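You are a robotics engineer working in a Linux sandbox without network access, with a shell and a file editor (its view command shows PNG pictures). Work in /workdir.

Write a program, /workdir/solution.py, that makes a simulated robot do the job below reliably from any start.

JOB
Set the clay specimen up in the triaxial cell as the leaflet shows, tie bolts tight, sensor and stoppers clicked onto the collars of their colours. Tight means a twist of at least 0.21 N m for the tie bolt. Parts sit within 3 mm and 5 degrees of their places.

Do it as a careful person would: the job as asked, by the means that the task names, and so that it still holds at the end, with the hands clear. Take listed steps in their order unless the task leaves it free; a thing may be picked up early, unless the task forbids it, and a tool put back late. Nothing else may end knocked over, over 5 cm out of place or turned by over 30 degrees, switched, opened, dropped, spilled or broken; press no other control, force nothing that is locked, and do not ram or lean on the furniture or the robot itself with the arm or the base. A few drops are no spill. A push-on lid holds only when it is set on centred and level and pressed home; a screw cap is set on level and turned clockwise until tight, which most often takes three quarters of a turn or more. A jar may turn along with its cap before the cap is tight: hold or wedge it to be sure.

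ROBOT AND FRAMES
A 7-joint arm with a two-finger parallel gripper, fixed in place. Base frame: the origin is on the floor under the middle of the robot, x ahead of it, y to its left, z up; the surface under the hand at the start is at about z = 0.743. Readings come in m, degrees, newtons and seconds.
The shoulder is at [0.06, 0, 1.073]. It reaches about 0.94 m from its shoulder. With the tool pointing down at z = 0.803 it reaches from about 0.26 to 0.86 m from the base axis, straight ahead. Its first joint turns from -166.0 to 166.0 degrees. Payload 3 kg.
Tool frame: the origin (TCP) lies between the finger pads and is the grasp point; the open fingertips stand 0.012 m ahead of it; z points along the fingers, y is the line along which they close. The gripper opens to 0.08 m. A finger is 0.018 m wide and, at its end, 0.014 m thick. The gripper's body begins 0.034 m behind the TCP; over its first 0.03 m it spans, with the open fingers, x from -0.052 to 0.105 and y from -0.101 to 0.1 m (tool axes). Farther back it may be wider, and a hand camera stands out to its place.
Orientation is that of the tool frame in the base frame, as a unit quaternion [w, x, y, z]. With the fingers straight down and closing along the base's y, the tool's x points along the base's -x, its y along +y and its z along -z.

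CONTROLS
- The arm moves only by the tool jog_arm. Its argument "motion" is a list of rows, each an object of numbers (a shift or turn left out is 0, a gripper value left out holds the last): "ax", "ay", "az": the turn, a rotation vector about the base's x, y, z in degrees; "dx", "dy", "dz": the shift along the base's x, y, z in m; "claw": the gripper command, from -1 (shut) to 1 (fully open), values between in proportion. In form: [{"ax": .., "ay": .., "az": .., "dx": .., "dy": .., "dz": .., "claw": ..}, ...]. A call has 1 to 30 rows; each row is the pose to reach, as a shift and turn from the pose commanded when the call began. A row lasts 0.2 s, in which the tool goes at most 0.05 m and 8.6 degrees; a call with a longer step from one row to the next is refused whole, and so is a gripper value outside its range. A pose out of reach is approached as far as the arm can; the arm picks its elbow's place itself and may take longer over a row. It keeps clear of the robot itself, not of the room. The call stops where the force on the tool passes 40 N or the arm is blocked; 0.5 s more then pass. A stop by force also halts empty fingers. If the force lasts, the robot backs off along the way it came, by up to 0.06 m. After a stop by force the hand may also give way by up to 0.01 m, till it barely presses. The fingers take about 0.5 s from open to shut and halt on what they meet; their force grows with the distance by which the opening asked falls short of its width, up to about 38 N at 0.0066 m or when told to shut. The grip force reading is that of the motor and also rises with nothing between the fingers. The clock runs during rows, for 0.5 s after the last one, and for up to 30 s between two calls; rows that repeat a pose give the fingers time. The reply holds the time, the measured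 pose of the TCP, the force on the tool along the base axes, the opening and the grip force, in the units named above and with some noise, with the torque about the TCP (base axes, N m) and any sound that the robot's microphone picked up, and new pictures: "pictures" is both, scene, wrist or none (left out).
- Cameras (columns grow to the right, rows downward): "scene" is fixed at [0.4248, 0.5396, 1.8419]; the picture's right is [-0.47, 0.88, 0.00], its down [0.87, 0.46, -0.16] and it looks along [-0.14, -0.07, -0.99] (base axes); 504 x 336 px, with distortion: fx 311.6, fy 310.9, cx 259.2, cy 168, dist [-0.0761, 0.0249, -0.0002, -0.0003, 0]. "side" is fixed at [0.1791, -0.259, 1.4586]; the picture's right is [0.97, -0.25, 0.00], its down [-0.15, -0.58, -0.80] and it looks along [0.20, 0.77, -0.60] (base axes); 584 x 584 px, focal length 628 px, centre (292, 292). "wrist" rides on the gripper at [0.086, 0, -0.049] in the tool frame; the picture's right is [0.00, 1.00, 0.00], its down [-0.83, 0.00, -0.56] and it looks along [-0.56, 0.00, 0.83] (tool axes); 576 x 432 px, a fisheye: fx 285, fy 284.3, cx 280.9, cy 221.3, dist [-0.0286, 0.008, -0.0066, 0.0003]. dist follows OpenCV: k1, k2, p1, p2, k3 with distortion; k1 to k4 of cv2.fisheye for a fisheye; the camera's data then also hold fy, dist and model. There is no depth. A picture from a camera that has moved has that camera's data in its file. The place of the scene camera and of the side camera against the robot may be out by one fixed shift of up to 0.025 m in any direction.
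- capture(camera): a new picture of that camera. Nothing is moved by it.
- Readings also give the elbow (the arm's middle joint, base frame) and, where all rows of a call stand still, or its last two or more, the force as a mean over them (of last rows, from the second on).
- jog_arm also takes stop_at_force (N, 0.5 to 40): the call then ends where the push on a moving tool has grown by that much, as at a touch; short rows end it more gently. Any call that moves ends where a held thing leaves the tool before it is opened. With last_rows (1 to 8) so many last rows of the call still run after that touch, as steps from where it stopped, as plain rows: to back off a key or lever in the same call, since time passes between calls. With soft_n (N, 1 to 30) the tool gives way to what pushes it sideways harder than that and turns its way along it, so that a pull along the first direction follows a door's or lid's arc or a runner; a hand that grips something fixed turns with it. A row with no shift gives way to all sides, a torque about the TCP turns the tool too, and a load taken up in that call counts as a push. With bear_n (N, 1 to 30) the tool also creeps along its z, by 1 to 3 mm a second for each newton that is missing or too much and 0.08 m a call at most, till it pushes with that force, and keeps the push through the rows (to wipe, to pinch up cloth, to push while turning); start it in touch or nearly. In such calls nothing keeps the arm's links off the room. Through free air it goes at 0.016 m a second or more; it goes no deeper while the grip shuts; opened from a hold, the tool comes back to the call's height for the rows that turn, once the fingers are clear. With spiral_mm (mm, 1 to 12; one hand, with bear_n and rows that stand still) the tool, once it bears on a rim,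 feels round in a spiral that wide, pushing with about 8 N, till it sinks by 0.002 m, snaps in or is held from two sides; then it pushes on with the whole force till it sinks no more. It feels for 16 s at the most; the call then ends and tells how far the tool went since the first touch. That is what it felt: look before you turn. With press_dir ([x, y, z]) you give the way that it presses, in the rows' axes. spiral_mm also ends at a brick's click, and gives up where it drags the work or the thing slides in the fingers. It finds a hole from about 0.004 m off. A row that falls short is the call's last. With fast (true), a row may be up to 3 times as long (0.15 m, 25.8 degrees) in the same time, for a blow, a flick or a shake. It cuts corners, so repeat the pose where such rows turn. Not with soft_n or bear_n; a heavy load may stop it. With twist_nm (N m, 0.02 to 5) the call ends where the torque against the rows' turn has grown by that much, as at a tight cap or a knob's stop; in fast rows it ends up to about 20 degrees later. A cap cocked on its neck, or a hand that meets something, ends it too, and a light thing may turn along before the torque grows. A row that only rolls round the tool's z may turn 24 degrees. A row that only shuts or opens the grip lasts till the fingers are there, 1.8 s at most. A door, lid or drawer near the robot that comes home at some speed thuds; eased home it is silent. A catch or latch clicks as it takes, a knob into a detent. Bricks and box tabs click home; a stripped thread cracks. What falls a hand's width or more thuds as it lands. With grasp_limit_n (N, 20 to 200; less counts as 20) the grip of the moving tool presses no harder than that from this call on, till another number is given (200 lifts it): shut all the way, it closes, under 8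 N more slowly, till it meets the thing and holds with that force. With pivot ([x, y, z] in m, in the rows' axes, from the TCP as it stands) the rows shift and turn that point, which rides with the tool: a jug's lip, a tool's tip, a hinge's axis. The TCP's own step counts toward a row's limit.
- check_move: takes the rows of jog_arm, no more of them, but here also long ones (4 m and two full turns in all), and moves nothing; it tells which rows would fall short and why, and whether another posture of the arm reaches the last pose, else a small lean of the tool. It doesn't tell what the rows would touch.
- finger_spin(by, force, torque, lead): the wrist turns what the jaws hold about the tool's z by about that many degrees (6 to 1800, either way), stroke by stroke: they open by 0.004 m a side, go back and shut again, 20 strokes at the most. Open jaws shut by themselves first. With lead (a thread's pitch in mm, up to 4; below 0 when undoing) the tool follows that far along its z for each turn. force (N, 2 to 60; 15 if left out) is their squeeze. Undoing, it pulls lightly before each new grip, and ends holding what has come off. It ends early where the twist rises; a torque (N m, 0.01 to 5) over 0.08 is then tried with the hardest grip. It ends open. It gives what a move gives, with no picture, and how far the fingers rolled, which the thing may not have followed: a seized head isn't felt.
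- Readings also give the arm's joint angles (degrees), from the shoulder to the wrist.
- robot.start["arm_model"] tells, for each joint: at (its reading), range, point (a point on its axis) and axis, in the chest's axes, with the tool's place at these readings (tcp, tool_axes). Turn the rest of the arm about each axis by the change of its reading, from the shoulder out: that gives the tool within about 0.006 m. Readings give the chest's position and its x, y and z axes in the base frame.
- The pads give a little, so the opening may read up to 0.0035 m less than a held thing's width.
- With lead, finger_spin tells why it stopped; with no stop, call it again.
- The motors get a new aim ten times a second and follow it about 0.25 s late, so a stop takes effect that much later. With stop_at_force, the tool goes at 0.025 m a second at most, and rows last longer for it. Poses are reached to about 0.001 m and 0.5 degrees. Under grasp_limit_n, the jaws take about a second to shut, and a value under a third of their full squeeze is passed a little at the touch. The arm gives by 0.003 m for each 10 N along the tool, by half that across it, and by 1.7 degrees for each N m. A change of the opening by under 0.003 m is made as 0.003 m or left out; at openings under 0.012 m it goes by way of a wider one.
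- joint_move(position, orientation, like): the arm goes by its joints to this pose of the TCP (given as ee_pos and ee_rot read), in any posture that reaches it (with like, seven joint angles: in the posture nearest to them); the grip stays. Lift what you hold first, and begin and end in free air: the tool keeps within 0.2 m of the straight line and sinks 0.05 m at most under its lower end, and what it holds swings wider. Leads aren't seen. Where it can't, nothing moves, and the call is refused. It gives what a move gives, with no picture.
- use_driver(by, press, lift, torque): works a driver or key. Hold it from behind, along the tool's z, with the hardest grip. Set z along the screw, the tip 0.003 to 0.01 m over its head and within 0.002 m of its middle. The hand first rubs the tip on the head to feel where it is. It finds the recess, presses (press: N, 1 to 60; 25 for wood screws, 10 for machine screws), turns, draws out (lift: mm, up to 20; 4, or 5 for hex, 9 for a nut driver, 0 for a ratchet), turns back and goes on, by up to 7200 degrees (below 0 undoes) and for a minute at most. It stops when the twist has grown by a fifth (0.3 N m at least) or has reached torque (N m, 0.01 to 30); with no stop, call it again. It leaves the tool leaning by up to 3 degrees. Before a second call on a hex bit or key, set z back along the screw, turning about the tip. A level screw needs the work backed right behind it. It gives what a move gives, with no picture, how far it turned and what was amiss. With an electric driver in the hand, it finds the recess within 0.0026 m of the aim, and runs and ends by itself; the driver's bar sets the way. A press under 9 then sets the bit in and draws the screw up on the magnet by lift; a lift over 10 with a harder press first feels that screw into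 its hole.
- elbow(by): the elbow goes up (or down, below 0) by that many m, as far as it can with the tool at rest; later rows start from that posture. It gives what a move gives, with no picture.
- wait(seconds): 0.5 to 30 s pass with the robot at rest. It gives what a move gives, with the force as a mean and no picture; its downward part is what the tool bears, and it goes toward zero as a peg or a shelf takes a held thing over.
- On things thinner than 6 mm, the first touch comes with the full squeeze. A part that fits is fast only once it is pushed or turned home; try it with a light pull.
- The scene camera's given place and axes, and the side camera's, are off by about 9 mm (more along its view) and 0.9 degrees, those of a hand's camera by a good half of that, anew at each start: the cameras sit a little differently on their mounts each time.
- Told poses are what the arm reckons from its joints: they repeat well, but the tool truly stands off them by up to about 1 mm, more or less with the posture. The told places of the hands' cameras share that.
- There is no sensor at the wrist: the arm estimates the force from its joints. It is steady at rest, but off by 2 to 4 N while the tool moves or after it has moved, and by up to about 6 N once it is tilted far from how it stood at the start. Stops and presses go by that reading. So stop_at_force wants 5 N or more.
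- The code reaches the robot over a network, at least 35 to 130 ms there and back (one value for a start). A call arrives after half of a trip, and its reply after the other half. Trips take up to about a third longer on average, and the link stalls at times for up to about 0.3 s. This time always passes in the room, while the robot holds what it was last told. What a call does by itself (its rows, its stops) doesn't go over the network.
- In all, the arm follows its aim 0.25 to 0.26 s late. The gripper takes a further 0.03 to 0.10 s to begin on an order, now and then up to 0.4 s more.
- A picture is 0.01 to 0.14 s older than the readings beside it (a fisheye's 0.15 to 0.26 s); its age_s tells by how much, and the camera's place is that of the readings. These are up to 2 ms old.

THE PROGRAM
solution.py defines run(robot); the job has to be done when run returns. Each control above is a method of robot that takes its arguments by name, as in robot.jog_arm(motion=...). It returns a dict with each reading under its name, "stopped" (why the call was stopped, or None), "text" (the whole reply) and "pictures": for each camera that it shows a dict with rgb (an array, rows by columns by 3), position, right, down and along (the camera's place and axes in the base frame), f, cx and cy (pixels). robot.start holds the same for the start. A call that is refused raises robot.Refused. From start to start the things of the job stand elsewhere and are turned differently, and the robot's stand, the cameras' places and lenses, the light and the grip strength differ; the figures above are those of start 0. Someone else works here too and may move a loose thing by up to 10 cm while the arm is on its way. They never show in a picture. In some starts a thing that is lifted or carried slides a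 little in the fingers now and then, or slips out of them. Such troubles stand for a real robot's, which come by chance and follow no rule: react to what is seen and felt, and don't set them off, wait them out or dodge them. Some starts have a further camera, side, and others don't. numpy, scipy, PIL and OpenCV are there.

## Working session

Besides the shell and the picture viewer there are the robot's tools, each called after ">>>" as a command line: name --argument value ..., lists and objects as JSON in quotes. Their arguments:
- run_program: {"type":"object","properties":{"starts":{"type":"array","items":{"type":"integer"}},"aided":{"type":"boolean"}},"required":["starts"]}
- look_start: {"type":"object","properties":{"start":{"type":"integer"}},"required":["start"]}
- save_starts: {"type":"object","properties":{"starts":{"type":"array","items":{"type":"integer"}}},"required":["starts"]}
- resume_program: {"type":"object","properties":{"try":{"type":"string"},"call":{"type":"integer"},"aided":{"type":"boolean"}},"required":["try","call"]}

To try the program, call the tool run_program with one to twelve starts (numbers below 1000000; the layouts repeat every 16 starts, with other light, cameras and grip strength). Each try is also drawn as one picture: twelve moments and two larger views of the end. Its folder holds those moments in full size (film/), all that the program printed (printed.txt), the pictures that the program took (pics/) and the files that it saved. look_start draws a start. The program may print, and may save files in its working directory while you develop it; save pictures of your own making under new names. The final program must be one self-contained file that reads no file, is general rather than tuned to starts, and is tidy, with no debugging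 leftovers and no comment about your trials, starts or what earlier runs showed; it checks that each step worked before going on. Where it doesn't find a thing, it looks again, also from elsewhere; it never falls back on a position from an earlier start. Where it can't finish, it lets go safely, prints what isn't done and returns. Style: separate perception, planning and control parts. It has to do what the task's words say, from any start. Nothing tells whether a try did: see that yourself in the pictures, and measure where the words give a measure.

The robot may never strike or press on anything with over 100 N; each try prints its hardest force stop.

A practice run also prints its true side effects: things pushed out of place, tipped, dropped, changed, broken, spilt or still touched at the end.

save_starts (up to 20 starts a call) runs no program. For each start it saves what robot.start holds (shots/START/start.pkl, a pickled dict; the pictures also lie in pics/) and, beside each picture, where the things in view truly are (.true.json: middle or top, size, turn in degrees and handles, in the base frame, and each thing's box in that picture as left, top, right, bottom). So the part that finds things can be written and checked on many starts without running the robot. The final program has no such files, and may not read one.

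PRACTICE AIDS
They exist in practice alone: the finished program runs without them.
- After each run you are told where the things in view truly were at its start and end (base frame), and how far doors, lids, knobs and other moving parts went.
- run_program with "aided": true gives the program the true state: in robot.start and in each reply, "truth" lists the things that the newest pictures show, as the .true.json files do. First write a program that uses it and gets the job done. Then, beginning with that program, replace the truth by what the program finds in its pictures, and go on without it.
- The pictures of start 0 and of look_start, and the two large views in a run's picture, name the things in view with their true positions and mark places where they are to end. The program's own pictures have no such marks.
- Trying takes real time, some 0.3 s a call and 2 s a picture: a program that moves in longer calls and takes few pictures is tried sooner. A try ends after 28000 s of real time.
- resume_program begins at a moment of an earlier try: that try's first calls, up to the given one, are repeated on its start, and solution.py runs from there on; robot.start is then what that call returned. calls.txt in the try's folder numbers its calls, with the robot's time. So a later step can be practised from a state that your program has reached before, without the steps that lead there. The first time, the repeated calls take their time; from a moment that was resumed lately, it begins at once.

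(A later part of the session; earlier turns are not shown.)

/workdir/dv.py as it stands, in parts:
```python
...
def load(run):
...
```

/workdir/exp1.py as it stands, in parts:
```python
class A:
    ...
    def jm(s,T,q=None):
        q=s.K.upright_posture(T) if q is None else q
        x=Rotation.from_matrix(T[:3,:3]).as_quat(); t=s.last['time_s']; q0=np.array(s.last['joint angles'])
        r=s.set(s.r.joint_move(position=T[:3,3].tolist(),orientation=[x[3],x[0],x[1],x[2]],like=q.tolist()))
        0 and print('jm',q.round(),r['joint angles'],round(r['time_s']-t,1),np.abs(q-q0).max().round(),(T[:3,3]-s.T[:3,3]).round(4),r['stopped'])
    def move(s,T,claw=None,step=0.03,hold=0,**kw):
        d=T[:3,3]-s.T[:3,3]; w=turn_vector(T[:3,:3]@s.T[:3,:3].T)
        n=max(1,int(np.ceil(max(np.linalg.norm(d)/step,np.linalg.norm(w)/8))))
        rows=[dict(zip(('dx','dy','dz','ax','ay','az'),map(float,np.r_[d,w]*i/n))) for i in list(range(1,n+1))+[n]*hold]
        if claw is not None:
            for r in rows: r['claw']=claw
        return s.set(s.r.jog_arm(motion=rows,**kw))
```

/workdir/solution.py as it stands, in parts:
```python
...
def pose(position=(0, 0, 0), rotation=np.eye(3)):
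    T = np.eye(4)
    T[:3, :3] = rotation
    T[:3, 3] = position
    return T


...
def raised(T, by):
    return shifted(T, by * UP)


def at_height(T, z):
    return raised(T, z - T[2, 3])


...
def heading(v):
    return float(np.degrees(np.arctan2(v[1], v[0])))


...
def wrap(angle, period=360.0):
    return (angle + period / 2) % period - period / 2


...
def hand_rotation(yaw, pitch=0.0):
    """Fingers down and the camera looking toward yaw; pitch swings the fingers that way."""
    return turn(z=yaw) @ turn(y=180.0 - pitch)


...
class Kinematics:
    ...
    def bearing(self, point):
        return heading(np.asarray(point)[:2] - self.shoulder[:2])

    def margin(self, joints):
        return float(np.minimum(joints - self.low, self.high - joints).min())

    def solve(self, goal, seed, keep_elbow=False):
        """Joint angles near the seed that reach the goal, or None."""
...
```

```bash
cd /workdir && cat src/a_base.py src/b_solids.py src/c_parts.py
```

```text
"""Sets a clay specimen up in a triaxial cell, in the order that the leaflet shows.

Sections: geometry, the parts' shapes, perception, planning, control, the job.
Lengths are in metres and angles in degrees; a pose is a 4 x 4 matrix in the base frame.
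"""
import itertools

import cv2
import numpy as np
from scipy import ndimage
from scipy.spatial.transform import Rotation

MM = 0.001
UP = np.array([0.0, 0.0, 1.0])


class Failure(Exception):
    """A step could not be done."""


class Dropped(Failure):
    """The held part has left the fingers."""


# ======================================================================================
# Geometry
# ======================================================================================

def pose(position=(0, 0, 0), rotation=np.eye(3)):
    T = np.eye(4)
    T[:3, :3] = rotation
    T[:3, 3] = position
    return T


def turn(x=0.0, y=0.0, z=0.0):
    """The rotation matrix of a rotation vector."""
    return cv2.Rodrigues(np.radians([float(x), float(y), float(z)]))[0]


def turn_vector(R):
    return Rotation.from_matrix(R).as_rotvec(degrees=True)


def inverse(T):
    return pose(-T[:3, :3].T @ T[:3, 3], T[:3, :3].T)


def apply(T, points):
    return np.asarray(points, float) @ T[:3, :3].T + T[:3, 3]


def shifted(T, shift):
    return pose(T[:3, 3] + shift, T[:3, :3])


def raised(T, by):
    return shifted(T, by * UP)


def at_height(T, z):
    return raised(T, z - T[2, 3])


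def unit(v):
    return v / (np.linalg.norm(v, axis=-1, keepdims=True) + 1e-12)


def heading(v):
    return float(np.degrees(np.arctan2(v[1], v[0])))


def direction(angle):
    return turn(z=angle)[:, 0]


def wrap(angle, period=360.0):
    return (angle + period / 2) % period - period / 2


def angle_between(a, b):
    return float(np.degrees(np.arctan2(np.linalg.norm(np.cross(a, b)), np.dot(a, b))))


def aligning(a, b):
    """The smallest rotation that takes direction a to direction b."""
    return turn(*(unit(np.cross(a, b)) * angle_between(a, b)))


def tilt(T):
    return angle_between(T[:3, 2], UP)


def distance(A, B):
    return float(np.linalg.norm(A[:3, 3] - B[:3, 3]))


def flat_distance(A, B):
    return float(np.linalg.norm(A[:2, 3] - B[:2, 3]))


def between(A, B, share):
    w = turn_vector(B[:3, :3] @ A[:3, :3].T)
    return pose(A[:3, 3] + share * (B[:3, 3] - A[:3, 3]), turn(*(share * w)) @ A[:3, :3])


def hand_rotation(yaw, pitch=0.0):
    """Fingers down and the camera looking toward yaw; pitch swings the fingers that way."""
    return turn(z=yaw) @ turn(y=180.0 - pitch)


# ======================================================================================
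# Shapes
# ======================================================================================

class Drum:
    """An upright cylinder or tube in a part's own frame, given in millimetres."""

    def __init__(self, radius, bottom, top, at=(0, 0), bore=0.0, colour=None, edges="bts"):
        self.radius, self.bottom, self.top, self.bore = radius * MM, bottom * MM, top * MM, bore * MM
        self.at = np.array(at, float) * MM
        self.colour = colour
        self.edges = edges  # which edges show: b(ottom), t(op), s(ides), i(nner top)

    def ring(self, radius, z, spacing):
        a = np.linspace(0, 2 * np.pi, max(8, int(2 * np.pi * radius / spacing)), endpoint=False)
        c, s = np.cos(a), np.sin(a)
        return np.c_[self.at[0] + radius * c, self.at[1] + radius * s, z + 0 * a], np.c_[-s, c, 0 * a]

    def outline(self, eye, spacing):
        """Runs of edge points with their tangents, as seen from the eye."""
        rings = {"b": (self.radius, self.bottom), "t": (self.radius, self.top), "i": (self.bore, self.top)}
        runs = [self.ring(*rings[edge], spacing) for edge in self.edges if edge in rings]
        toward = eye[:2] - self.at
        if "s" in self.edges and np.linalg.norm(toward) > 1.05 * self.radius:
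            half = np.arccos(self.radius / np.linalg.norm(toward))
            for a in np.arctan2(toward[1], toward[0]) + np.array([-half, half]):
                foot = self.at + self.radius * np.array([np.cos(a), np.sin(a)])
                runs.append(line_run(np.r_[foot, self.bottom], np.r_[foot, self.top], spacing))
        return runs

    def hides(self, points, eye, grow):
        ray, offset = eye - points, points[:, :2] - self.at
        a = (ray[:, :2] ** 2).sum(1) + 1e-14
        b = (ray[:, :2] * offset).sum(1)
        square = b * b - a * ((offset ** 2).sum(1) - (self.radius + grow) ** 2)
        root = np.sqrt(np.maximum(square, 0))
        ends = (np.array([[self.bottom - grow], [self.top + grow]]) - points[:, 2]) / (ray[:, 2] + 1e-12)
        enter = np.maximum(np.maximum((-b - root) / a, ends.min(0)), 0)
        leave = np.minimum(np.minimum((-b + root) / a, ends.max(0)), 1)
        return (square > 0) & (enter < leave)

    def gap_to(self, points):
        r = np.linalg.norm(points[:, :2] - self.at, axis=1)
        across = np.maximum(r - self.radius, self.bore - r if self.bore else -1)
        along = np.maximum(points[:, 2] - self.top, self.bottom - points[:, 2])
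        return outside_distance(np.c_[across, along])

    def skin(self, spacing):
        """Points on the surface."""
        count = max(1, int(np.ceil((self.top - self.bottom) / spacing)))
        rings = [(self.radius, z) for z in np.linspace(self.bottom, self.top, count + 1)]
        rings += itertools.product(np.arange(self.radius - spacing, self.bore, -spacing), (self.bottom, self.top))
        return np.vstack([self.ring(r, z, spacing)[0] for r, z in rings])

    def core(self):
        """Points well inside, which show the solid's colour from any side."""
        r = (self.radius + self.bore) / 2
        heights = self.bottom + np.array([0.3, 0.7]) * (self.top - self.bottom)
        return np.vstack([self.ring(r, z, 1.0)[0] for z in heights])


class Sphere(Drum):
    """A ball that rests on its frame's origin."""

    def __init__(self, radius):
        super().__init__(radius, 0, 2 * radius)

    def outline(self, eye, spacing):
        points, tangents = self.ring(self.radius, 0.0, spacing)
        R = aligning(UP, eye - self.radius * UP)
        return [(points @ R.T + self.radius * UP, tangents @ R.T)]

    def hides(self, points, eye, grow):
        ray, offset = unit(eye - points), self.radius * UP - points
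        nearest = np.maximum((ray * offset).sum(1), 0)[:, None] * ray
        return np.linalg.norm(offset - nearest, axis=1) < 0.98 * self.radius + grow


class Block:
    """A box in a part's own frame, given in millimetres."""

    def __init__(self, low, high, colour=None, edges="t"):
        self.low, self.high = np.array(low, float) * MM, np.array(high, float) * MM
        self.colour = colour
        self.edges = edges  # which edges show: b(ottom), t(op)

    def outline(self, eye, spacing):
        (x0, y0, z0), (x1, y1, z1) = self.low, self.high
        runs = []
        for edge in self.edges:
            z = z1 if edge == "t" else z0
            corners = np.array([[x0, y0, z], [x1, y0, z], [x1, y1, z], [x0, y1, z]])
            runs += [line_run(corners[i - 1], corners[i], spacing) for i in range(4)]
        return runs

    def hides(self, points, eye, grow):
        ends = (np.array([[self.low - grow], [self.high + grow]]) - points) / (eye - points + 1e-12)
        return np.maximum(ends.min(0).max(1), 0) < np.minimum(ends.max(0).min(1), 1)

    def gap_to(self, points):
        return outside_distance(np.maximum(points - self.high, self.low - points))

    def skin(self, spacing):
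        counts = np.ceil((self.high - self.low) / spacing).astype(int) + 1
        points = grid(*map(np.linspace, self.low, self.high, counts))
        return points[self.gap_to(points) > -1e-9]

    def core(self):
        return self.low + grid([0.1, 0.3, 0.7, 0.9], [0.25, 0.75], [0.9]) * (self.high - self.low)


class Lines:
    """Straight edges without a body: each path is a list of corners in millimetres."""

    colour = None

    def __init__(self, *paths):
        self.paths = [np.array(path, float) * MM for path in paths]

    def outline(self, eye, spacing):
        return [line_run(a, b, spacing) for path in self.paths for a, b in zip(path, path[1:])]

    def hides(self, points, eye, grow):
        return np.zeros(len(points), bool)


def grid(*axes):
    return np.stack(np.meshgrid(*axes, indexing="ij"), -1).reshape(-1, len(axes))


def line_run(start, end, spacing):
    count = max(1, int(np.linalg.norm(end - start) / spacing))
    shares = (np.arange(count)[:, None] + 0.5) / count
    return start + shares * (end - start), np.tile(unit(end - start), (count, 1))


def outside_distance(excess):
    return np.linalg.norm(np.maximum(excess, 0), axis=1) + np.minimum(excess.max(1), 0)


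class Shape:
    """A rigid thing made of drums and blocks."""

    def __init__(self, *solids, fused=(), clear=False):
        self.solids = solids + tuple(fused)
        self.fused = fused  # solids cast in one piece, with no edges between their tops
        self.clear = clear

    def outline(self, eye, spacing):
        """The edge points that the eye sees, their tangents and the number of their run."""
        runs = [run for solid in self.solids for run in solid.outline(eye, spacing)]
        points, tangents = (np.vstack(column) for column in zip(*runs))
        numbers = np.repeat(np.arange(len(runs)), [len(run[0]) for run in runs])
        seen = ~self.hides(points, eye, -0.1 * MM)
        for solid in self.fused:
            seen &= (solid.gap_to(points - 0.2 * MM * UP) > -0.1 * MM) | (solid.gap_to(points) > 0.1 * MM)
        return points[seen], tangents[seen], numbers[seen]

    def hides(self, points, eye, grow):
        if self.clear:
            return np.zeros(len(points), bool)
        return np.any([solid.hides(points, eye, grow) for solid in self.solids], axis=0)

    def gap_to(self, points):
        return np.min([solid.gap_to(points) for solid in self.solids], axis=0)

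    def skin(self, spacing):
        return np.vstack([solid.skin(spacing) for solid in self.solids])


# The cell base's frame: origin on the bench under the pedestal, y away from the collars.
LUG_ANGLES = (90, 210, 330)
LUGS = [62 * direction(angle)[:2] for angle in LUG_ANGLES]
COLLARS = [(-50, -101.9), (0, -101.9), (50, -101.9)]

BASE = Shape(
    Block((-79, -124, 0), (79, 81.7, 11)),
    Drum(44.2, 30.3, 33.3, edges="bt"),
    Drum(19, 33.3, 44, edges="t"),
    Block((-69.3, -117.4, 11), (69.3, -86.2, 29), colour="brass"),
    *[Drum(13, 29, 30.3, at, edges="t") for at in COLLARS],
    *[Drum(4.2, 30.3, 46, at, edges="") for at in COLLARS],
    fused=[Drum(54.8, 11, 30, bore=45, colour="blue", edges="ts")]
    + [Drum(12.3, 11, 30, at, edges="ts") for at in LUGS])
DISC = Shape(Drum(19, 0, 6.3))
SPECIMEN = Shape(Drum(18.9, 0.2, 75.8, colour="clay"))
PLATEN = Shape(Drum(18.7, 0.2, 15.8, colour="brass"))
WALL = Shape(Drum(50, 0, 130, bore=44.8, edges="btsi"), clear=True)
HEAD = Shape(
    Drum(16.8, 15.5, 41.8, bore=8.3, edges="ts"),
    fused=[Drum(54.8, 4, 15.2, bore=20, colour="blue")]
    + [Drum(12.3, 4, 15.2, at, bore=6, colour="blue") for at in LUGS])
BOLT = Shape(Drum(3.8, 0, 160, edges="bs"), Drum(13.5, 160.2, 175.8, colour="black"))
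PISTON = Shape(Drum(6, 0, 75.5, edges="bs"), Drum(11.9, 75.5, 89, bore=4.8, edges="btsi"))
BALL = Shape(Sphere(8))


def plug(length, colour):
    """A stopper or the sensor: a steel socket, mouth down, under a coloured cap."""
    return Shape(Drum(9.9, 0.2, 15.7, edges="bs"), Drum(10.9, 15.7, length - 2, colour=colour, edges="bs"),
                 Drum(9.1, length - 2, length - 0.2, edges="t"))


# The holder's frame: origin on the bench under its board, y toward the bolts.
HOLDER_DISCS = [(-92, -28, 22), (-17, -28, 22)]
HOLDER_BOLTS = [(-67, 35, 10), (-7, 35, 10), (53, 35, 10)]
HOLDER_BALL = (53, -28, 24.5)
HOLDER_PISTON = (-112, 35, 10)
HOLDER = Shape(
    Block((-135, -60, 0), (135, 60, 10)),
    Block((-127, 20, 10), (70, 50, 45)),
    Drum(6.5, 44, 45.2, HOLDER_PISTON[:2], edges="t"),
    Drum(9, 10, 26, HOLDER_BALL[:2], edges="s"),
    *[Drum(10, 10, 21.5, place[:2], edges="") for place in HOLDER_DISCS])


def fingers(gap):
    """The two fingers in the tool frame."""
    half = gap / MM / 2
    steps = [((-9, 0, -7), (9, 15, 12)), ((-10, 6, -18), (10, 23, -7)), ((-10.5, 7, -34), (10.5, 27, -18))]
    return [Block((x0, y, z0), (x1, y + y1 - y0, z1))
            for (x0, y0, z0), (x1, y1, z1) in steps for y in (half + y0, -half - y1)]


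PALM = [Block((-22, -102, -60), (22, 102, -34)), Block((-30, -104, -108), (30, 104, -60))]
OPEN_PADS = Shape(Lines(*[np.array(path) * (1, side, 1) + (0, 0.3, 0) for side in (1, -1) for path in (
    [(8.8, 41, 10.2), (8.8, 49.2, 10.2), (8.8, 49.5, -4.85)],
    [(8.8, 41, -4.85), (8.8, 48.5, -4.85), (-8.8, 48.5, -4.85), (-8.8, 41, -4.85)])]))
```

```bash
cd /workdir && cat src/d_view.py src/e_fit.py src/kin.py
```

```text
# ======================================================================================
# Perception
# ======================================================================================

FAINT_EDGE = 0.04  # a relative change of colour per pixel that the grain can make too
OPPONENTS = np.array([[0.58, 0.58, 0.58], [1.2, -1.2, 0], [0.7, 0.7, -1.4]], np.float32).T  # hue counts more


def sample(image, pixels):
    """Bilinear samples of an image at any array of pixels; zero outside of it."""
    flat = np.asarray(pixels, np.float32).reshape(-1, 2)
    width = 1024
    padded = np.vstack([flat, np.zeros((width - len(flat) % width, 2), np.float32)])
    values = cv2.remap(image, padded.reshape(-1, width, 2), None, cv2.INTER_LINEAR)
    return values.reshape((-1,) + image.shape[2:])[:len(flat)].reshape(pixels.shape[:-1] + image.shape[2:])


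def ramp(value, low, high):
    return np.clip((value - low) / (high - low), 0, 1)


def edge_directions(rgb):
    """For each pixel the doubled angle of its edge as a vector, near zero where no edge is."""
    image = np.log(cv2.GaussianBlur(rgb, (0, 0), 0.6) + 20) @ OPPONENTS
    gx, gy = (cv2.Sobel(image, cv2.CV_32F, *order, scale=1 / 8) for order in ((1, 0), (0, 1)))
    xx, yy, xy = (cv2.GaussianBlur(g.sum(2), (0, 0), 1.0) for g in (gx * gx, gy * gy, gx * gy))
    return np.dstack([xx - yy, 2 * xy]) / (xx + yy + 2 * np.median(xx + yy))[..., None]


def colour_maps(rgb, valid):
    """For each colour of the parts, how much each pixel looks like it (0 to 1)."""
    usual = np.median(rgb[valid > 0], axis=0)
    r, g, b = np.moveaxis(np.log(rgb + 4) - 0.5 * np.log(usual / usual.mean()), 2, 0)
    light = rgb.mean(2) / usual.mean()
    maps = {
        "blue": ramp(b - r, 0.25, 0.6) * ramp(b - g, 0.05, 0.2),
        "red": ramp(r - g, 0.5, 0.8) * ramp(g - b, 0.6, 0.4),
        "clay": ramp(r - g, 0.15, 0.3) * ramp(r - g, 0.9, 0.7) * ramp(g - b, 0.0, 0.15) * ramp(g - b, 0.9, 0.6),
        "brass": ramp(g - b, 0.35, 0.7) * ramp(r - g, -0.1, 0.05),
        "black": ramp(light, 0.8, 0.55) * ramp(np.abs(r - b), 0.55, 0.35),
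    }
    return {name: (value * valid).astype(np.float32) for name, value in maps.items()}


class View:
    """A picture with its camera. `cover` lists what hides a share of it, as (shape, pose)."""

    def __init__(self, picture):
        axes = np.array([picture["right"], picture["down"], picture["along"]], float).T
        self.told = pose(picture["position"], Rotation.from_matrix(axes).as_matrix())
        self.pose = self.told
        self.focal = np.array([picture["f"], picture.get("fy", picture["f"])])
        self.centre = np.array([picture["cx"], picture["cy"]])
        self.lens = np.array(picture.get("dist", np.zeros(5)), float)
        self.fisheye = picture.get("model") == "fisheye"
        self.cover = []
        rgb = np.asarray(picture["rgb"], np.float32)
        self.rgb = cv2.GaussianBlur(rgb, (0, 0), 0.7)
        self.valid = self.lit_area(rgb)
        self.edges = edge_directions(self.rgb) * self.valid[..., None]
        self.colours = colour_maps(self.rgb, self.valid)

    def lit_area(self, rgb):
        """1 where the lens draws the room, 0 in the black corners and at the border."""
        labels, _ = ndimage.label(cv2.blur(rgb.max(2), (5, 5)) < 12)
        corners = labels[[0, 0, -1, -1], [0, -1, 0, -1]]
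        lit = ~np.isin(labels, corners[corners > 0])
        return ndimage.binary_erosion(lit, iterations=8).astype(np.float32)

    @property
    def eye(self):
        return self.pose[:3, 3]

    def pixels(self, local):
        """Pixels of points given in the camera's axes."""
        x, y, z, k = local[..., 0], local[..., 1], local[..., 2], self.lens
        r = np.hypot(x, y) + 1e-9
        if self.fisheye:
            angle = np.minimum(np.arctan2(r, z), 1.5)
            t = angle * angle
            scale = angle * (1 + t * (k[0] + t * (k[1] + t * (k[2] + t * k[3])))) / r
        else:
            z = np.maximum(z, 0.4 * r)
            t = (r / z) ** 2
            scale = (1 + t * (k[0] + t * (k[1] + t * k[4]))) / z
        return local[..., :2] * scale[..., None] * self.focal + self.centre

    def project(self, points):
        return self.pixels(apply(inverse(self.pose), points))

    def shows(self, points, hidden_by=()):
        """Which points lie in the picture with nothing in front of them."""
        seen = sample(self.valid, self.project(points)) > 0.99
        for shape, T in list(self.cover) + list(hidden_by):
            back = inverse(T)
            seen &= ~shape.hides(apply(back, points), apply(back, self.eye), 1.0 * MM)
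        return seen

    def pixel_size(self, point):
        return float(np.linalg.norm(point - self.eye) / self.focal[0])

    def normals(self, points, tangents):
        """The pixels of edge points, and the directions across the edge there."""
        pixels = self.project(points)
        along = unit(self.project(points + 1e-4 * tangents) - pixels)
        return pixels, np.stack([along[..., 1], -along[..., 0]], -1)

    def nearest_edges(self, pixels, normals, reach):
        """How far along each normal the likeliest edge lies, and its weight from 0 to 1."""
        steps = np.arange(-np.ceil(2 * reach) - 1.5, np.ceil(2 * reach) + 1.6, 0.5)
        along = np.stack([-normals[:, 1], normals[:, 0]], -1)
        across = pixels[:, None] + steps[:, None] * normals[:, None]
        profile = np.mean([sample(self.rgb, across + t * along[:, None]) for t in (-1.5, 0, 1.5)], axis=0)
        slope = np.linalg.norm((profile[:, 2:] - profile[:, :-2]) @ OPPONENTS, axis=2)
        slope /= profile.mean((1, 2))[:, None] + 20
        before, here, after = slope[:, :-2], slope[:, 1:-1], slope[:, 2:]
        merit = ((here >= before) & (here > after)) * np.sqrt(here) * here ** 2 / (here ** 2 + FAINT_EDGE ** 2)
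        merit *= np.exp(-0.5 * (steps[2:-2] / reach) ** 2)
        best = np.arange(len(pixels)), merit.argmax(1)
        curve = np.minimum(before[best] - 2 * here[best] + after[best], -1e-9)
        offsets = steps[2:-2][best[1]] + np.clip(0.25 * (before[best] - after[best]) / curve, -0.5, 0.5)
        return offsets, (merit[best] > 0) * here[best] ** 2 / (here[best] ** 2 + FAINT_EDGE ** 2)


class EdgeMatch:
    """A shape's outline in one view, tied to the edges found near it."""

    def __init__(self, view, shape, T, reach, hidden_by=()):
        spacing = 2.5 * view.pixel_size(T[:3, 3])
        points, tangents, _ = shape.outline(apply(inverse(T), view.eye), spacing)
        seen = view.shows(apply(T, points), hidden_by)
        self.view, self.points, self.share = view, points[seen], seen.mean()
        pixels, self.normals = view.normals(apply(T, self.points), tangents[seen] @ T[:3, :3].T)
        self.offsets, self.weights = view.nearest_edges(pixels, self.normals, reach)
        self.found = pixels + self.offsets[:, None] * self.normals

    def errors(self, T):
        return ((self.view.project(apply(T, self.points)) - self.found) * self.normals).sum(1)


def robust_solve(errors, values, weights, slack, scale):
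    """Gauss-Newton steps on pixel errors, outliers set aside; slack bounds each value loosely."""
    base = errors(values)
    J = np.array([errors(values + 0.02 * e) - base for e in np.eye(len(values))]).T / 0.02
    prior = np.diag(1 / np.square(slack))
    step = np.zeros(len(values))
    for _ in range(4):
        w = weights / (1 + ((base + J @ step) / scale) ** 2) ** 2
        step = -np.linalg.solve(J.T @ (J * w[:, None]) + prior, J.T @ (w * base) + prior @ values)
    return values + step


def nudged(T, values, about=None):
    """T shifted by values[:3] (mm) and turned by values[3:] about a point (its origin)."""
    about = T[:3, 3] if about is None else about
    R = turn(*values[3:6])
    return pose(about + values[:3] * MM - R @ about, R) @ T


FIXED = 1e-4
ON_BENCH = (20, 20, FIXED, FIXED, FIXED, 10)  # slack of a fit: shifts in mm, then turns


def fit(shape, T, views, slack=ON_BENCH, reaches=(3, 2, 1.5, 1, 1), hidden_by=(), axes=None):
    """The pose near T at which the outline lies on the pictures' edges.

    The slack is given along the axes of the pose `axes`, and the shape turns about its origin.
    """
    axes = pose(T[:3, 3]) if axes is None else axes
    local = inverse(axes) @ T
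    values = np.zeros(6)
    for reach in reaches:
        matches = [EdgeMatch(view, shape, axes @ nudged(local, values), reach, hidden_by) for view in views]

        def errors(trial):
            moved = axes @ nudged(local, trial)
            return np.concatenate([match.errors(moved) for match in matches])

        weights = np.concatenate([match.weights for match in matches])
        values = robust_solve(errors, values, weights, slack, reach)
    return axes @ nudged(local, values)


def colour_scores(shape, T, shifts, view):
    """How well the shape's colours show, for each shift of it."""
    scores = [sample(view.colours[solid.colour], view.project(apply(T, solid.core()) + shifts[:, None])).mean(1)
              for solid in shape.solids if solid.colour]
    return np.mean(scores, axis=0) if scores else np.ones(len(shifts))


def match_scores(shape, T, shifts, views, hidden_by=(), spacing=4.0):
    """How well the pictures bear out the shape at T (0 to 1), for each shift of it."""
    edge, colour, total = np.zeros(len(shifts)), np.zeros(len(shifts)), 1e-9
    for view in views:
        points, tangents, _ = shape.outline(apply(inverse(T), view.eye), spacing * view.pixel_size(T[:3, 3]))
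        points, tangents = apply(T, points), tangents @ T[:3, :3].T
        seen = view.shows(points, hidden_by)
        if seen.mean() < 0.25:
            continue
        nx, ny = view.normals(points[seen], tangents[seen])[1].T
        found = sample(view.edges, view.project(points[seen] + shifts[:, None]))
        edge += found[..., 0] @ (nx * nx - ny * ny) + found[..., 1] @ (2 * nx * ny)
        colour += colour_scores(shape, T, shifts, view) * seen.sum()
        total += seen.sum()
    return edge / total * (0.3 + 0.7 * ramp(colour / total, 0.05, 0.5))


def match_score(shape, T, views, hidden_by=()):
    return float(match_scores(shape, T, np.zeros((1, 3)), views, hidden_by, spacing=2.5)[0])


def square_of_shifts(reach, step):
    side = np.arange(-round(reach / step), round(reach / step) + 1) * step
    return grid(side, side, [0.0])


def best_match(shape, poses, shifts, views, hidden_by=()):
    """The best of the poses under all the shifts, as (score, pose)."""
    results = []
    for T in poses:
        scores = match_scores(shape, T, shifts, views, hidden_by)
        results.append((float(scores.max()), shifted(T, shifts[scores.argmax()])))
    return max(results, key=lambda result: result[0])


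def find_base(view, bench):
    """The cell base in one picture: a blue ring round a steel middle, as (score, pose)."""
    places = grid(np.arange(-1.0, 1.0, 0.006), np.arange(-1.0, 1.0, 0.006), [bench + 30 * MM])
    places = places[(np.linalg.norm(places[:, :2], axis=1) < 1.0) & view.shows(places)]
    spokes = np.array([direction(angle) for angle in range(0, 360, 30)])
    ring, middle = (sample(view.colours["blue"], view.project(places[:, None] + radius * spokes)).mean(1)
                    for radius in (50 * MM, 30 * MM))
    merit, results = ring - middle, []
    for _ in range(3):
        centre = places[merit.argmax()]
        merit[np.linalg.norm(places - centre, axis=1) < 0.05] = -1
        poses = [pose(centre - 30 * MM * UP, turn(z=yaw)) for yaw in range(0, 360, 3)]
        _, T = best_match(BASE, poses, square_of_shifts(0.009, 0.003), [view])
        T = fit(BASE, T, [view], slack=(20, 20, 5, FIXED, FIXED, 10))
        results.append((match_score(BASE, T, [view]), T))
    return max(results, key=lambda result: result[0])


def calibrate(views, base, correction, reaches, mount=None):
    """How the hand's camera truly sits, and the base's pose, from views of the base.

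    With the camera's told mount, the pads of the open fingers count as well.
    """
    values = np.r_[np.zeros(6), correction[:3, 3] / MM, turn_vector(correction[:3, :3])]
    slack = (30, 30, 30, FIXED, FIXED, 10, 8, 8, 15, 1, 1, 1)
    tools = [] if mount is None else [view.told @ inverse(mount) for view in views]

    def adopt(trial):
        change = pose(trial[6:9] * MM, turn(*trial[9:]))
        for view in views:
            view.pose = view.told @ change
        return change, nudged(base, trial)

    for reach in reaches:
        T = adopt(values)[1]
        on_base = [EdgeMatch(view, BASE, T, reach) for view in views]
        on_pads = [EdgeMatch(view, OPEN_PADS, tool, reach) for view, tool in zip(views, tools)]

        def errors(trial):
            moved = adopt(trial)[1]
            return np.concatenate([match.errors(moved) for match in on_base]
                                  + [match.errors(tool) for match, tool in zip(on_pads, tools)])

        weights = np.concatenate([match.weights for match in on_base] + [0.3 * match.weights for match in on_pads])
        values = robust_solve(errors, values, weights, slack, reach)
    return adopt(values)


def best_views(views, point, count):
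    """The views that show the point from nearest by."""
    showing = [view for view in views if view.shows(point[None])[0]]
    return sorted(showing, key=lambda view: view.pixel_size(point))[:count]


def candidates(shape, rests, places, views, hidden_by=(), count=4, slack=ON_BENCH):
    """The likeliest poses of a shape that rests at one of the places, as (score, pose), best first.

    A rest is a pose over a place, with the shape's coloured body above that place.
    """
    coloured = [solid for solid in shape.solids if solid.colour]
    if coloured:
        cores = [apply(rest, coloured[0].core()) for rest in rests]
        probes = np.unique(np.round([core.mean(0) + 0.7 * (core[0] - core.mean(0)) for core in cores], 2), axis=0)
        shown = [sample(view.colours[coloured[0].colour], view.project(places[:, None] + probes[:8])).mean(1)
                 for view in views]
        places = places[np.sort(shown, axis=0)[-min(2, len(views))] > 0.4]
    tiles = np.unique(np.floor(places[:, :2] / 0.06), axis=0, return_inverse=True)[1].ravel()
    rough = []
    for tile in np.unique(tiles):
        here = places[tiles == tile]
        centre = here.mean(0)
        near = best_views(views, centre + 0.03 * UP, 4)
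        rough.append(best_match(shape, [shifted(rest, centre) for rest in rests], here - centre, near))
    results = []
    for _, T in sorted(rough, key=lambda result: -result[0]):
        if len(results) < count and all(distance(T, other) > 0.02 for _, other in results):
            near = best_views(views, T[:3, 3] + 0.03 * UP, 6) or views
            T = fit(shape, T, near, slack, hidden_by=hidden_by)
            results.append((match_score(shape, T, near, hidden_by), T))
    return sorted(results, key=lambda result: -result[0])


class Kinematics:
    """The arm's joints, from the robot's own description."""

    def __init__(self, start):
        model = start["arm_model"]
        chest = pose(start["chest position"], np.array(start["chest axes"]).T)
        self.zero = np.array(model["at"], float)
        self.low, self.high = np.array(model["range"], float).T
        self.points = apply(chest, model["point"])
        self.axes = unit(np.array(model["axis"]) @ chest[:3, :3].T)
        tool_axes = Rotation.from_matrix(np.array(model["tool_axes"]).T).as_matrix()
        self.tool = chest @ pose(model["tcp"], tool_axes)
        self.shoulder = self.points[0]

    def forward(self, joints):
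        """The tool's pose, and a point on each joint's axis with that axis."""
        R, p = np.eye(3), np.zeros(3)
        points, axes = np.empty((7, 3)), np.empty((7, 3))
        for i, change in enumerate(np.radians(joints - self.zero)):
            points[i], axes[i] = R @ self.points[i] + p, R @ self.axes[i]
            R = R @ cv2.Rodrigues(self.axes[i] * change)[0]
            p = points[i] - R @ self.points[i]
        return pose(p, R) @ self.tool, points, axes

    def bearing(self, point):
        return heading(np.asarray(point)[:2] - self.shoulder[:2])

    def margin(self, joints):
        return float(np.minimum(joints - self.low, self.high - joints).min())

    def solve(self, goal, seed, keep_elbow=False):
        """Joint angles near the seed that reach the goal, or None."""
        joints = np.clip(np.array(seed, float), self.low, self.high)
        for _ in range(40):
            T, points, axes = self.forward(joints)
            twist = cv2.Rodrigues(goal[:3, :3] @ T[:3, :3].T)[0].ravel()
            error = np.r_[goal[:3, 3] - T[:3, 3], 0.3 * twist]
            if np.linalg.norm(error) < 3e-4:
                return joints
            J = np.vstack([np.cross(axes, T[:3, 3] - points).T, 0.3 * axes.T])
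            if keep_elbow:
                J[:, 2] = 0
            step = np.degrees(J.T @ np.linalg.solve(J @ J.T + 1e-4 * np.eye(6), error))
            step *= min(1.0, 25.0 / np.abs(step).max())
            joints = np.clip(joints + step, self.low, self.high)
        return None

    def upright_posture(self, goal):
        """The posture with the elbow straight up and the wrist unflipped, or None."""
        bearing = self.bearing(goal[:3, 3])
        middle = (self.low[6] + self.high[6]) / 2
        roll = middle + wrap(bearing - heading(goal[:3, 1]) + 90 - middle)
        return self.solve(goal, [bearing, 20, 0, 105, 0, 55, roll], keep_elbow=True)
```

```bash
cd /workdir && cat dv.py rec.py exp2.py /tmp/prep.py; cat /tmp/fitbase.py
```

```text
import pickle,cv2,numpy as np,glob,json
from geo import *
def sheet(ims,cols,name,scale=1):
    ims=[cv2.resize(np.ascontiguousarray(i),None,fx=scale,fy=scale,interpolation=cv2.INTER_CUBIC if scale>1 else cv2.INTER_AREA) for i in ims]
    h=max(i.shape[0] for i in ims); w=max(i.shape[1] for i in ims)
    rows=(len(ims)+cols-1)//cols; S=np.zeros((rows*h,cols*w,3),np.uint8)
    for k,i in enumerate(ims): S[k//cols*h:k//cols*h+i.shape[0],k%cols*w:k%cols*w+i.shape[1]]=i if i.ndim==3 else i[...,None]
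    cv2.imwrite(f'/workdir/tmp/{name}.png',S[:,:,::-1])
def load(run):
    if isinstance(run,int): run=glob.glob(f'/workdir/runs/{run:03d}_*')[0]
    L=[]
    with open(run+'/log.pkl','rb') as f:
        while True:
            try: n,kw,r=pickle.load(f)
            except EOFError: break
            if isinstance(r,dict) and r.get('pictures'):
                for p in r['pictures'].values(): p['rgb']=cv2.imdecode(p['rgb'],1)
            L.append((n,kw,r))
    return L
def draw(view,rgb,items,scale=3,pad=14,box=None,gain=1.0,hidden=()):
    im=cv2.resize(np.clip(rgb*gain,0,255).astype(np.uint8),None,fx=scale,fy=scale,interpolation=cv2.INTER_CUBIC); allp=[]
    for k,(shape,T) in enumerate(items):
        Ti=np.linalg.inv(T); P,_,_=shape.outline(Ti[:3,:3]@view.eye+Ti[:3,3],2.5*view.pixel_size(T[:3,3])); P=P@T[:3,:3].T+T[:3,3]
        allp.append(view.project(P)); uv=view.project(P[view.shows(P,hidden)])
        for u in (uv+0.5)*scale-0.5: cv2.circle(im,(int(round(u[0])),int(round(u[1]))),0 if scale<3 else 1,[(0,255,0),(255,0,255),(255,255,0),(0,255,255)][k%4],-1)
    if box=='all': return im[::-1,::-1]
    a=np.vstack(allp); lo=np.maximum(a.min(0)-pad,0)*scale; hi=np.maximum((a.max(0)+pad)*scale,lo+5)
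    im=im[int(lo[1]):int(hi[1]),int(lo[0]):int(hi[0])][::-1,::-1]
    return im if im.size else np.zeros((5,5,3),np.uint8)
def truths(L):
    d={}
    for n,k,r in L:
        if isinstance(r,dict):
            t=r.get('truth') or []
            for x in (t['things'] if isinstance(t,dict) else t):
                if not any(np.linalg.norm(np.array(y['centre'])-x['centre'])<0.01 for y in d.setdefault(x['name'],[])): d[x['name']].append(x)
    return d
def runs(*ns): return [d for n in ns for d in sorted(glob.glob(f'/workdir/runs/{n:03d}_*'),key=lambda s:int(s.split('start')[1]))]


# ---- development recorder ----
import pickle as _pk, time as _tm, traceback as _tb
class _Rec:
    def __init__(s,robot):
        s._r=robot; s.Refused=robot.Refused; s.start=robot.start; s._f=open('log.pkl','wb'); s._n=0; s._w('start',{},robot.start)
    def _w(s,name,kw,r):
        if isinstance(r,dict):
            r=dict(r)
            if r.get('pictures'):
                r['pictures']={c:dict(p,rgb=cv2.imencode('.png',p['rgb'],[cv2.IMWRITE_PNG_COMPRESSION,1])[1]) for c,p in r['pictures'].items()}
        _pk.dump((name,kw,r),s._f); s._f.flush()
    def __getattr__(s,name):
        f=getattr(s._r,name)
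        def call(**kw):
            try: r=f(**kw)
            except s.Refused as e:
                s._w(name,kw,str(e)); raise
            s._w(name,kw,r); return r
        return call
_run=run
def run(robot):
    t=_tm.time(); c=_tm.process_time()
    try: _run(_Rec(robot))
    finally: print('real',round(_tm.time()-t),'cpu',round(_tm.process_time()-c))
def run(robot):
    a=A(robot)
    sc,B=find_base(View(robot.start['pictures']['scene']),0.743); B=at_height(B,0.743); Y=heading(B[:3,1])
    def look(P,yaw,pitch,h=0.32):
        P=apply(B,P); best=None
        for dy,dp,back in itertools.product((0,15,-15,30,-30,45,-45),(0,10,20),(0,0.05,0.1,0.15,-0.05)):
            R=hand_rotation(Y+yaw+dy,pitch+dp); ax=R@[-0.56,0,0.83]; off=R@[0.085,0,-0.049]
            T=pose(P+ax*(h+off[2])/ax[2]-off-direction(Y+yaw+dy)*back,R)
            c=abs(dy)/30+dp/10+abs(back)/0.05
            if best and best[0]<=c: continue
            q=a.K.upright_posture(T)
            if q is None or a.K.margin(q)<8 or not 30<q[3]<155: continue
            best=c,T,q
        if best is None: print('skip'); return
        a.jm(best[1],best[2]); a.move(a.T,hold=1,pictures='wrist')
    for x in (0.4,0.2,0,-0.2,-0.4): look([x,-0.03,0],0,-15)
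    look([-0.2,-0.05,0],70,-5)
    look([0,-0.05,0],100,-10)
    look([0.15,-0.05,0],-70,-5)
import sys; sys.path.insert(0,'/workdir')
from dv import *
for f in ('a_base','b_solids','c_parts','d_view','e_fit'): exec(open(f'/workdir/src/{f}.py').read())
import time
def prep(d):
    L=load(d); tr=truths(L); V=[];P=[]; ms=[]
    for n,k,r in L:
        if 'wrist' in r.get('pictures',{}):
            v=View(r['pictures']['wrist']); q=r['ee_rot']; T=pose(r['ee_pos'],Rotation.from_quat(q[1:]+q[:1]).as_matrix()); v.tool=T
            v.cover=[(Shape(*fingers(r['finger_gap']),*PALM),T)]; V.append(v); P.append(r['pictures']['wrist']['rgb']); ms.append((inverse(T)@v.told)[:3,3])
    V=V[1:];P=P[1:]
    sc,B=find_base(V[2],0.743); t=time.time()
    C,B=calibrate(V,B,np.eye(4),(10,8,6,5,4,3,2,2,1.5,1,1))
    m=pose(np.mean(ms,0),Rotation.from_matrix([(inverse(v.tool)@v.told)[:3,:3] for v in V]).mean().as_matrix())
    C,B=calibrate(V,B,C,(10,8,6,4,3,2,1.5,1,1),m)
    return L,tr,V,P,B,C,ms
if __name__=='__main__':
  ims=[]
  for d in runs(7):
    L,tr,V,P,B,C,ms=prep(d); b=tr['cell base'][0]
    print(d[-7:],'err',((apply(B,[0,-.021,.023])-b['centre'])*1000).round(1),'C',(C[:3,3]*1000).round(1),turn_vector(C[:3,:3]).round(2),[round(match_score(BASE,B,[v]),2) for v in V],np.round(ms[0],4),np.round(ms[3],4))
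    l=tr['leaflet'][0]; print('    leaflet',apply(inverse(B),l['centre']).round(3),l['yaw']-b['yaw'],l['size'],l['tilt'],l['foot_top_z'],b['foot_top_z'])
    ims.append(P[3][::-1,::-1])
  sheet(ims,4,'a',0.85)
import sys; sys.path.insert(0,'/workdir')
from dv import *
for f in ('a_base','b_solids','d_view'): exec(open(f'/workdir/src/{f}.py').read())
PIXEL_ORIGIN=float(sys.argv[1]) if len(sys.argv)>1 else 0.5; FAINT_EDGE=0.04
L3=pickle.load(open('runs/003_start0/log.pkl','rb')); P3=[l['pictures']['wrist'] for l in L3 if 'wrist' in l['pictures']]
P5=[r['pictures']['wrist'] for n,k,r in load(5)[1:] if 'wrist' in r.get('pictures',{})]
pics=P3[:7]+P5[:10]
V=[View(p) for p in pics]
fing=Shape(Block((-10,39,-40),(10,68,13)),Block((-10,-68,-40),(10,-39,13)),Block((-25,-105,-100),(25,105,-32)))
mount=pose([0.0852,-0.0008,-0.0485],Rotation.from_euler('zyx',[90,-34.2,0],degrees=True).as_matrix())
for v in V: v.cover=[(fing,v.told@inverse(mount))]
D=dict(R=63,lr=12.5,rr=56,rt=28,sr=45,st=33,pr=19,pt=44,cy=-102,cx=52,cr=13.5,ct=31,mx=72,m0=-118,m1=-86,mt=30,px=80,p0=-124,p1=83,ptop=10)
def base(d):
    g=type('o',(),d)
    return Shape(Block((-g.px,g.p0,0),(g.px,g.p1,g.ptop)),Drum(g.sr,g.rt+.3,g.st,edges='bt'),Drum(g.pr,g.st,g.pt,edges='t'),
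      
      Block((-g.mx,g.m0,g.ptop),(g.mx,g.m1,g.mt)),*[Drum(g.cr,g.mt,g.ct,at=(x,g.cy),edges='t') for x in (-g.cx,0,g.cx)],*[Drum(4,g.ct,46,at=(x,g.cy),edges='') for x in (-g.cx,0,g.cx)],fused=[Drum(g.rr,g.ptop,g.rt,edges='ts')]+[Drum(g.lr,g.ptop,g.rt,at=g.R*direction(a)[:2],edges='ts') for a in (90,210,330)])
def fitdims(V,make,D,T0,free,reaches,cam=False,slack=3,C0=None,fixed=()):
    keys=[k for k in D if k not in fixed]; x=np.zeros(12+len(keys))
    def un(x):
        d=dict(D); d.update({k:D[k]+x[12+i] for i,k in enumerate(keys)}); return nudged(T0,x[:6]),pose(x[6:9]*MM,turn(*x[9:12])),d
    for reach in reaches:
        T,C,d=un(x); S=make(d)
        if cam:
            for v in V: v.pose=v.told@C
        M=[EdgeMatch(v,S,T,reach) for v in V]
        dP=[]
        for m in M:
            eye=apply(inverse(T),m.view.eye); sp=2.5*m.view.pixel_size(T[:3,3]); J=[]
            allp=lambda S:np.vstack([r[0] for s in S.solids for r in s.outline(eye,sp)])
            A=allp(S); idx=np.linalg.norm(m.points[:,None]-A[None],axis=2).argmin(1)
            for k in keys:
                e=dict(d); e[k]+=1e-8; J.append((allp(make(e))-A)[idx]/1e-8)
            dP.append((m.points.copy(),np.array(J)))
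        x0=x.copy()
        def err(x):
            T,C,_=un(x); out=[]
            for m,(p,J) in zip(M,dP):
                if cam: m.view.pose=m.view.told@C
                m.points=p+np.tensordot(x[12:]-x0[12:],J,1); out.append(m.errors(T))
            return np.concatenate(out)
        w=np.concatenate([m.weights for m in M])
        x=robust_solve(err,x,w,list(free)+([10,10,10,1,1,1] if cam else [1e-6]*6)+[slack if reach<5 else 0.01]*len(keys),max(0.7,reach))
    e=err(x); T,C,d=un(x)
    print('med',np.median(np.abs(e[w>.5])).round(3),'T',T[:3,3].round(4),turn_vector(T[:3,:3]).round(2),'C',x[6:12].round(2)); print({k:round(float(v),1) for k,v in d.items()})
    return T,C,d
if __name__=='__main__':
    T0=pose([0.35,0.548,0.743]+direction(40)*0.02,turn(z=-50))
    T,C,d=fitdims(V,base,dict(D,R=62,cx=50,rt=30,st=33,ct=31,lr=12,rr=55,mx=70),T0,[10,10,10,1e-4,1e-4,3],(8,8,6,6,5,4,4,3,3,2,2,1.5,1.5,1,1,1),cam=True,fixed=('rt',))
    pickle.dump((T,C,d),open('/tmp/cal.pkl','wb'))
    sheet([draw(V[i],pics[i]['rgb'],[(base(d),T)],scale=2) for i in (1,12,15,16,9,11)],3,'a')
```

View /workdir/start0/pics/000_side.png

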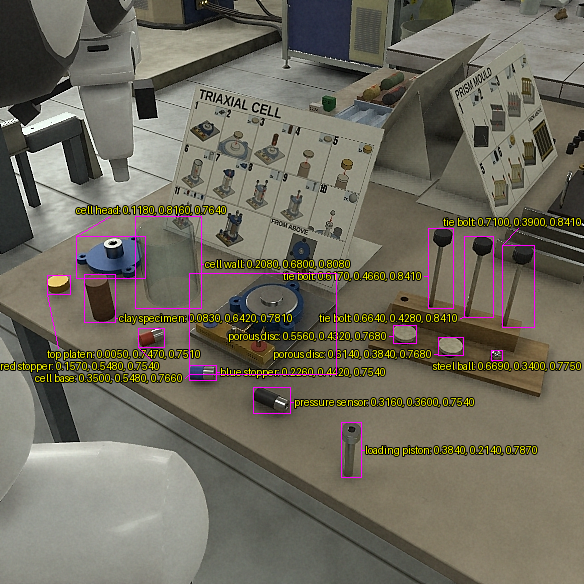

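```bash
cd /workdir && cat exp1.py ctl.py; python3 -c "
from dv import *
L=load('runs/007_start1')
import pprint
r=L[2][2]
print(r.keys()); print(r['text'][:1500])
t=r['truth']; pprint.pprint(t if not isinstance(t,dict) else {k:(v[:3] if isinstance(v,list) else v) for k,v in t.items()},width=200,compact=True)
" | cut -c1-400 | head -60
```

```text
class A:
    def __init__(s,robot):
        s.r=robot; s.K=Kinematics(robot.start); s.set(robot.start)
    def set(s,r):
        s.last=r; q=r['ee_rot']; s.T=pose(r['ee_pos'],Rotation.from_quat(q[1:]+q[:1]).as_matrix()); return r
    def jm(s,T,q=None):
        q=s.K.upright_posture(T) if q is None else q
        x=Rotation.from_matrix(T[:3,:3]).as_quat(); t=s.last['time_s']; q0=np.array(s.last['joint angles'])
        r=s.set(s.r.joint_move(position=T[:3,3].tolist(),orientation=[x[3],x[0],x[1],x[2]],like=q.tolist()))
        0 and print('jm',q.round(),r['joint angles'],round(r['time_s']-t,1),np.abs(q-q0).max().round(),(T[:3,3]-s.T[:3,3]).round(4),r['stopped'])
    def move(s,T,claw=None,step=0.03,hold=0,**kw):
        d=T[:3,3]-s.T[:3,3]; w=turn_vector(T[:3,:3]@s.T[:3,:3].T)
        n=max(1,int(np.ceil(max(np.linalg.norm(d)/step,np.linalg.norm(w)/8))))
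        rows=[dict(zip(('dx','dy','dz','ax','ay','az'),map(float,np.r_[d,w]*i/n))) for i in list(range(1,n+1))+[n]*hold]
        if claw is not None:
            for r in rows: r['claw']=claw
        return s.set(s.r.jog_arm(motion=rows,**kw))
class Arm:
    def __init__(s,robot):
        s.r=robot; s.last=robot.start; s.sync()
    def sync(s):
        s.p=np.array(s.last['ee_pos'],float); q=s.last['ee_rot']; s.R=Rot.from_quat([q[1],q[2],q[3],q[0]])
    def move(s,p,R=None,claw=None,step=0.04,hold=0,**kw):
        R=s.R if R is None else R; p=np.array(p,float)
        for _ in range(6):
            d=p-s.p; w=(R*s.R.inv()).as_rotvec(degrees=True)
            n=max(1,int(np.ceil(max(np.linalg.norm(d)/step,np.linalg.norm(w)/8))))
            m=min(n,30-hold)
            rows=[]
            for i in list(range(1,m+1))+[m]*hold:
                t=i/n; row=dict(zip(('dx','dy','dz','ax','ay','az'),map(float,np.r_[d*t,w*t])))
                if claw is not None: row['claw']=claw
                rows.append(row)
            s.last=s.r.jog_arm(motion=rows,**kw); s.sync()
            if s.last['stopped'] or 'out of reach' in s.last['text']:
                print('STOP',s.last['text']); return s.last
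            if m==n: return s.last
def down(yaw,pitch=0):
    # yaw: direction in which the camera looks
    return Rot.from_euler('z',yaw,degrees=True)*Rot.from_euler('y',180-pitch,degrees=True)
dict_keys(['stopped', 'text', 'time_s', 'ee_pos', 'ee_rot', 'ft_force', 'mean force', 'wrist_torque', 'finger_gap', 'gripper_force', 'joint angles', 'elbow', "joints allow a turn about the tool's z of", 'chest position', 'chest axes', 'truth', 'pictures'])
time_s: 4.8
ee_pos: [0.5936, -0.3727, 1.0633]
ee_rot: [-0.13, 0.06, 0.99, 0.005]
ft_force: [0.6, -0.1, 1.1]
mean force: [0.57, -0.08, 1.04]
wrist_torque: [-0.23, 0.23, -0.04]
finger_gap: 0.08
gripper_force: 0.1
joint angles: [-30.4, 28.0, -3.2, 78.5, -5.4, 86.9, -25.5]
elbow: [0.248, -0.1161, 1.3128]
joints allow a turn about the tool's z of: [150.0, -190.0]
chest position: [0.0, 0.0, 1.0731]
chest axes: [[1.0, 0.0, 0.0], [0.0, 1.0, 0.0], [0.0, 0.0, 1.0]]
[{'centre': [0.746, -0.217, 0.757], 'foot_top_z': [0.754, 0.76], 'name': 'porous disc', 'size': [0.038, 0.038, 0.006], 'tilt': 0, 'yaw': -11.0},
 {'centre': [0.599, 0.224, 0.77], 'foot_top_z': [0.732, 0.808], 'name': 'clay specimen', 'size': [0.038, 0.038, 0.076], 'tilt': 0, 'yaw': 172.0},
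 {'centre': [0.732, -0.29, 0.757], 'foot_top_z': [0.754, 0.76], 'name': 'porous disc', 'size': [0.038, 0.038, 0.006], 'tilt': 0, 'yaw': -11.0},
 {'centre': [0.844, 0.339, 0.74], 'foot_top_z': [0.732, 0.748], 'name': 'top platen', 'size': [0.038, 0.038, 0.016], 'tilt': 0, 'yaw': -160.0},
 {'centre': [0.784, 0.209, 0.797], 'foot_top_z': [0.732, 0.862], 'name': 'cell wall', 'size': [0.1, 0.1, 0.13], 'tilt': 0, 'yaw': 156.0},
 {'centre': [0.64, 0.355, 0.753], 'foot_top_z': [0.732, 0.774], 'name': 'cell head', 'size': [0.132, 0.13, 0.042], 'tilt': 0, 'yaw': 91.0},
 {'centre': [0.513, -0.183, 0.777], 'foot_top_z': [0.732, 0.821], 'name': 'loading piston', 'size': [0.024, 0.024, 0.089], 'tilt': 0, 'yaw': 55.0},
 {'centre': [0.718, -0.359, 0.764], 'foot_top_z': [0.756, 0.772], 'name': 'steel ball', 'size': [0.016, 0.016, 0.016], 'tilt': 0, 'yaw': -11.0},
 {'centre': [0.805, -0.254, 0.83], 'foot_top_z': [0.742, 0.918], 'name': 'tie bolt', 'size': [0.028, 0.028, 0.176], 'tilt': 1, 'yaw': -11.0},
 {'centre': [0.794, -0.313, 0.83], 'foot_top_z': [0.742, 0.918], 'name': 'tie bolt', 'size': [0.028, 0.028, 0.176], 'tilt': 1, 'yaw': -11.0},
 {'centre': [0.782, -0.372, 0.83], 'foot_top_z': [0.742, 0.918], 'name': 'tie bolt', 'size': [0.028, 0.028, 0.176], 'tilt': 1, 'yaw': -11.0},
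 {'centre': [0.54, -0.006, 0.743], 'foot_top_z': [0.732, 0.754], 'name': 'blue stopper', 'size': [0.022, 0.022, 0.038], 'tilt': 90, 'yaw': 63.0},
 {'centre': [0.496, -0.266, 0.743], 'foot_top_z': [0.732, 0.754], 'name': 'pressure sensor', 'size': [0.022, 0.022, 0.052], 'tilt': 90, 'yaw': 0.0},
 {'centre': [0.661, -0.172, 0.743], 'foot_top_z': [0.732, 0.754], 'name': 'red stopper', 'size': [0.022, 0.022, 0.038], 'tilt': 90, 'yaw': 151.0},
 {'centre': [0.758, -0.306, 0.755], 'foot_top_z': [0.732, 0.777], 'name': 'parts holder', 'size': [0.27, 0.12, 0.045], 'tilt': 0, 'yaw': -101.0}]
```

```bash
cd /workdir && cat > exp3.py <<'EOF'
def postures(K,T):
    out=[]
    b=K.bearing(T[:3,3])
    for q3 in (0,25,-25,50,-50):
        for q5 in (0,70,-70,140,-140):
            mid=-45; roll=mid+wrap(b-heading(T[:3,1])+90-q5-mid)
            q=K.solve(T,[b-0.6*q3,30,q3,110,q5,45,roll],keep_elbow=True)
            if q is not None and K.margin(q)>8 and q[5]>15: out.append(q)
        if out: break
    return sorted(out,key=lambda q:abs(q[4]))
def run(robot):
    a=A(robot)
    print(robot.start['arm_model'])
    P=np.array([0.6,0.06,0.743])
    for pitch in (0,30,40,45,50,55,60,65,-15,-25,-35,-45,-55):
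        T=pose(P+[0,0,0.11],hand_rotation(-90 if pitch>=0 else 90,pitch))
        q=postures(a.K,T)
        if not q: print('none',pitch); continue
        if pitch in(0,-15):
            a.move(raised(a.T,0.1 if pitch else 0.01))
            a.jm(raised(T,0.2),postures(a.K,raised(T,0.2))[0])
        a.jm(T,q[0])
        h=0.045 if pitch>=-15 else 0.085
        a.move(at_height(T,0.743+h),claw=0,hold=3)
        f0=np.array(a.last['ft_force'])
        r=a.move(at_height(T,0.743),step=0.002 if pitch>=-15 else 0.003,stop_at_force=6)
        print(pitch,round((a.T[2,3]-0.743)*1000,1),(r['ft_force']-f0).round(1),r['wrist_torque'],bool(r['stopped']),r['joint angles'])
        if pitch in (50,-45): robot.capture(camera='side')
        a.move(T)
EOF
cat > mk.sh <<'EOF'
#!/bin/bash
# usage: mk.sh extra files...
cd /workdir; cat src/*.py "$@" > solution.py; python3 -c "import ast;ast.parse(open('solution.py').read())"
EOF
chmod +x mk.sh; ./mk.sh exp1.py exp3.py rec.py
```

```text
(no output)
```

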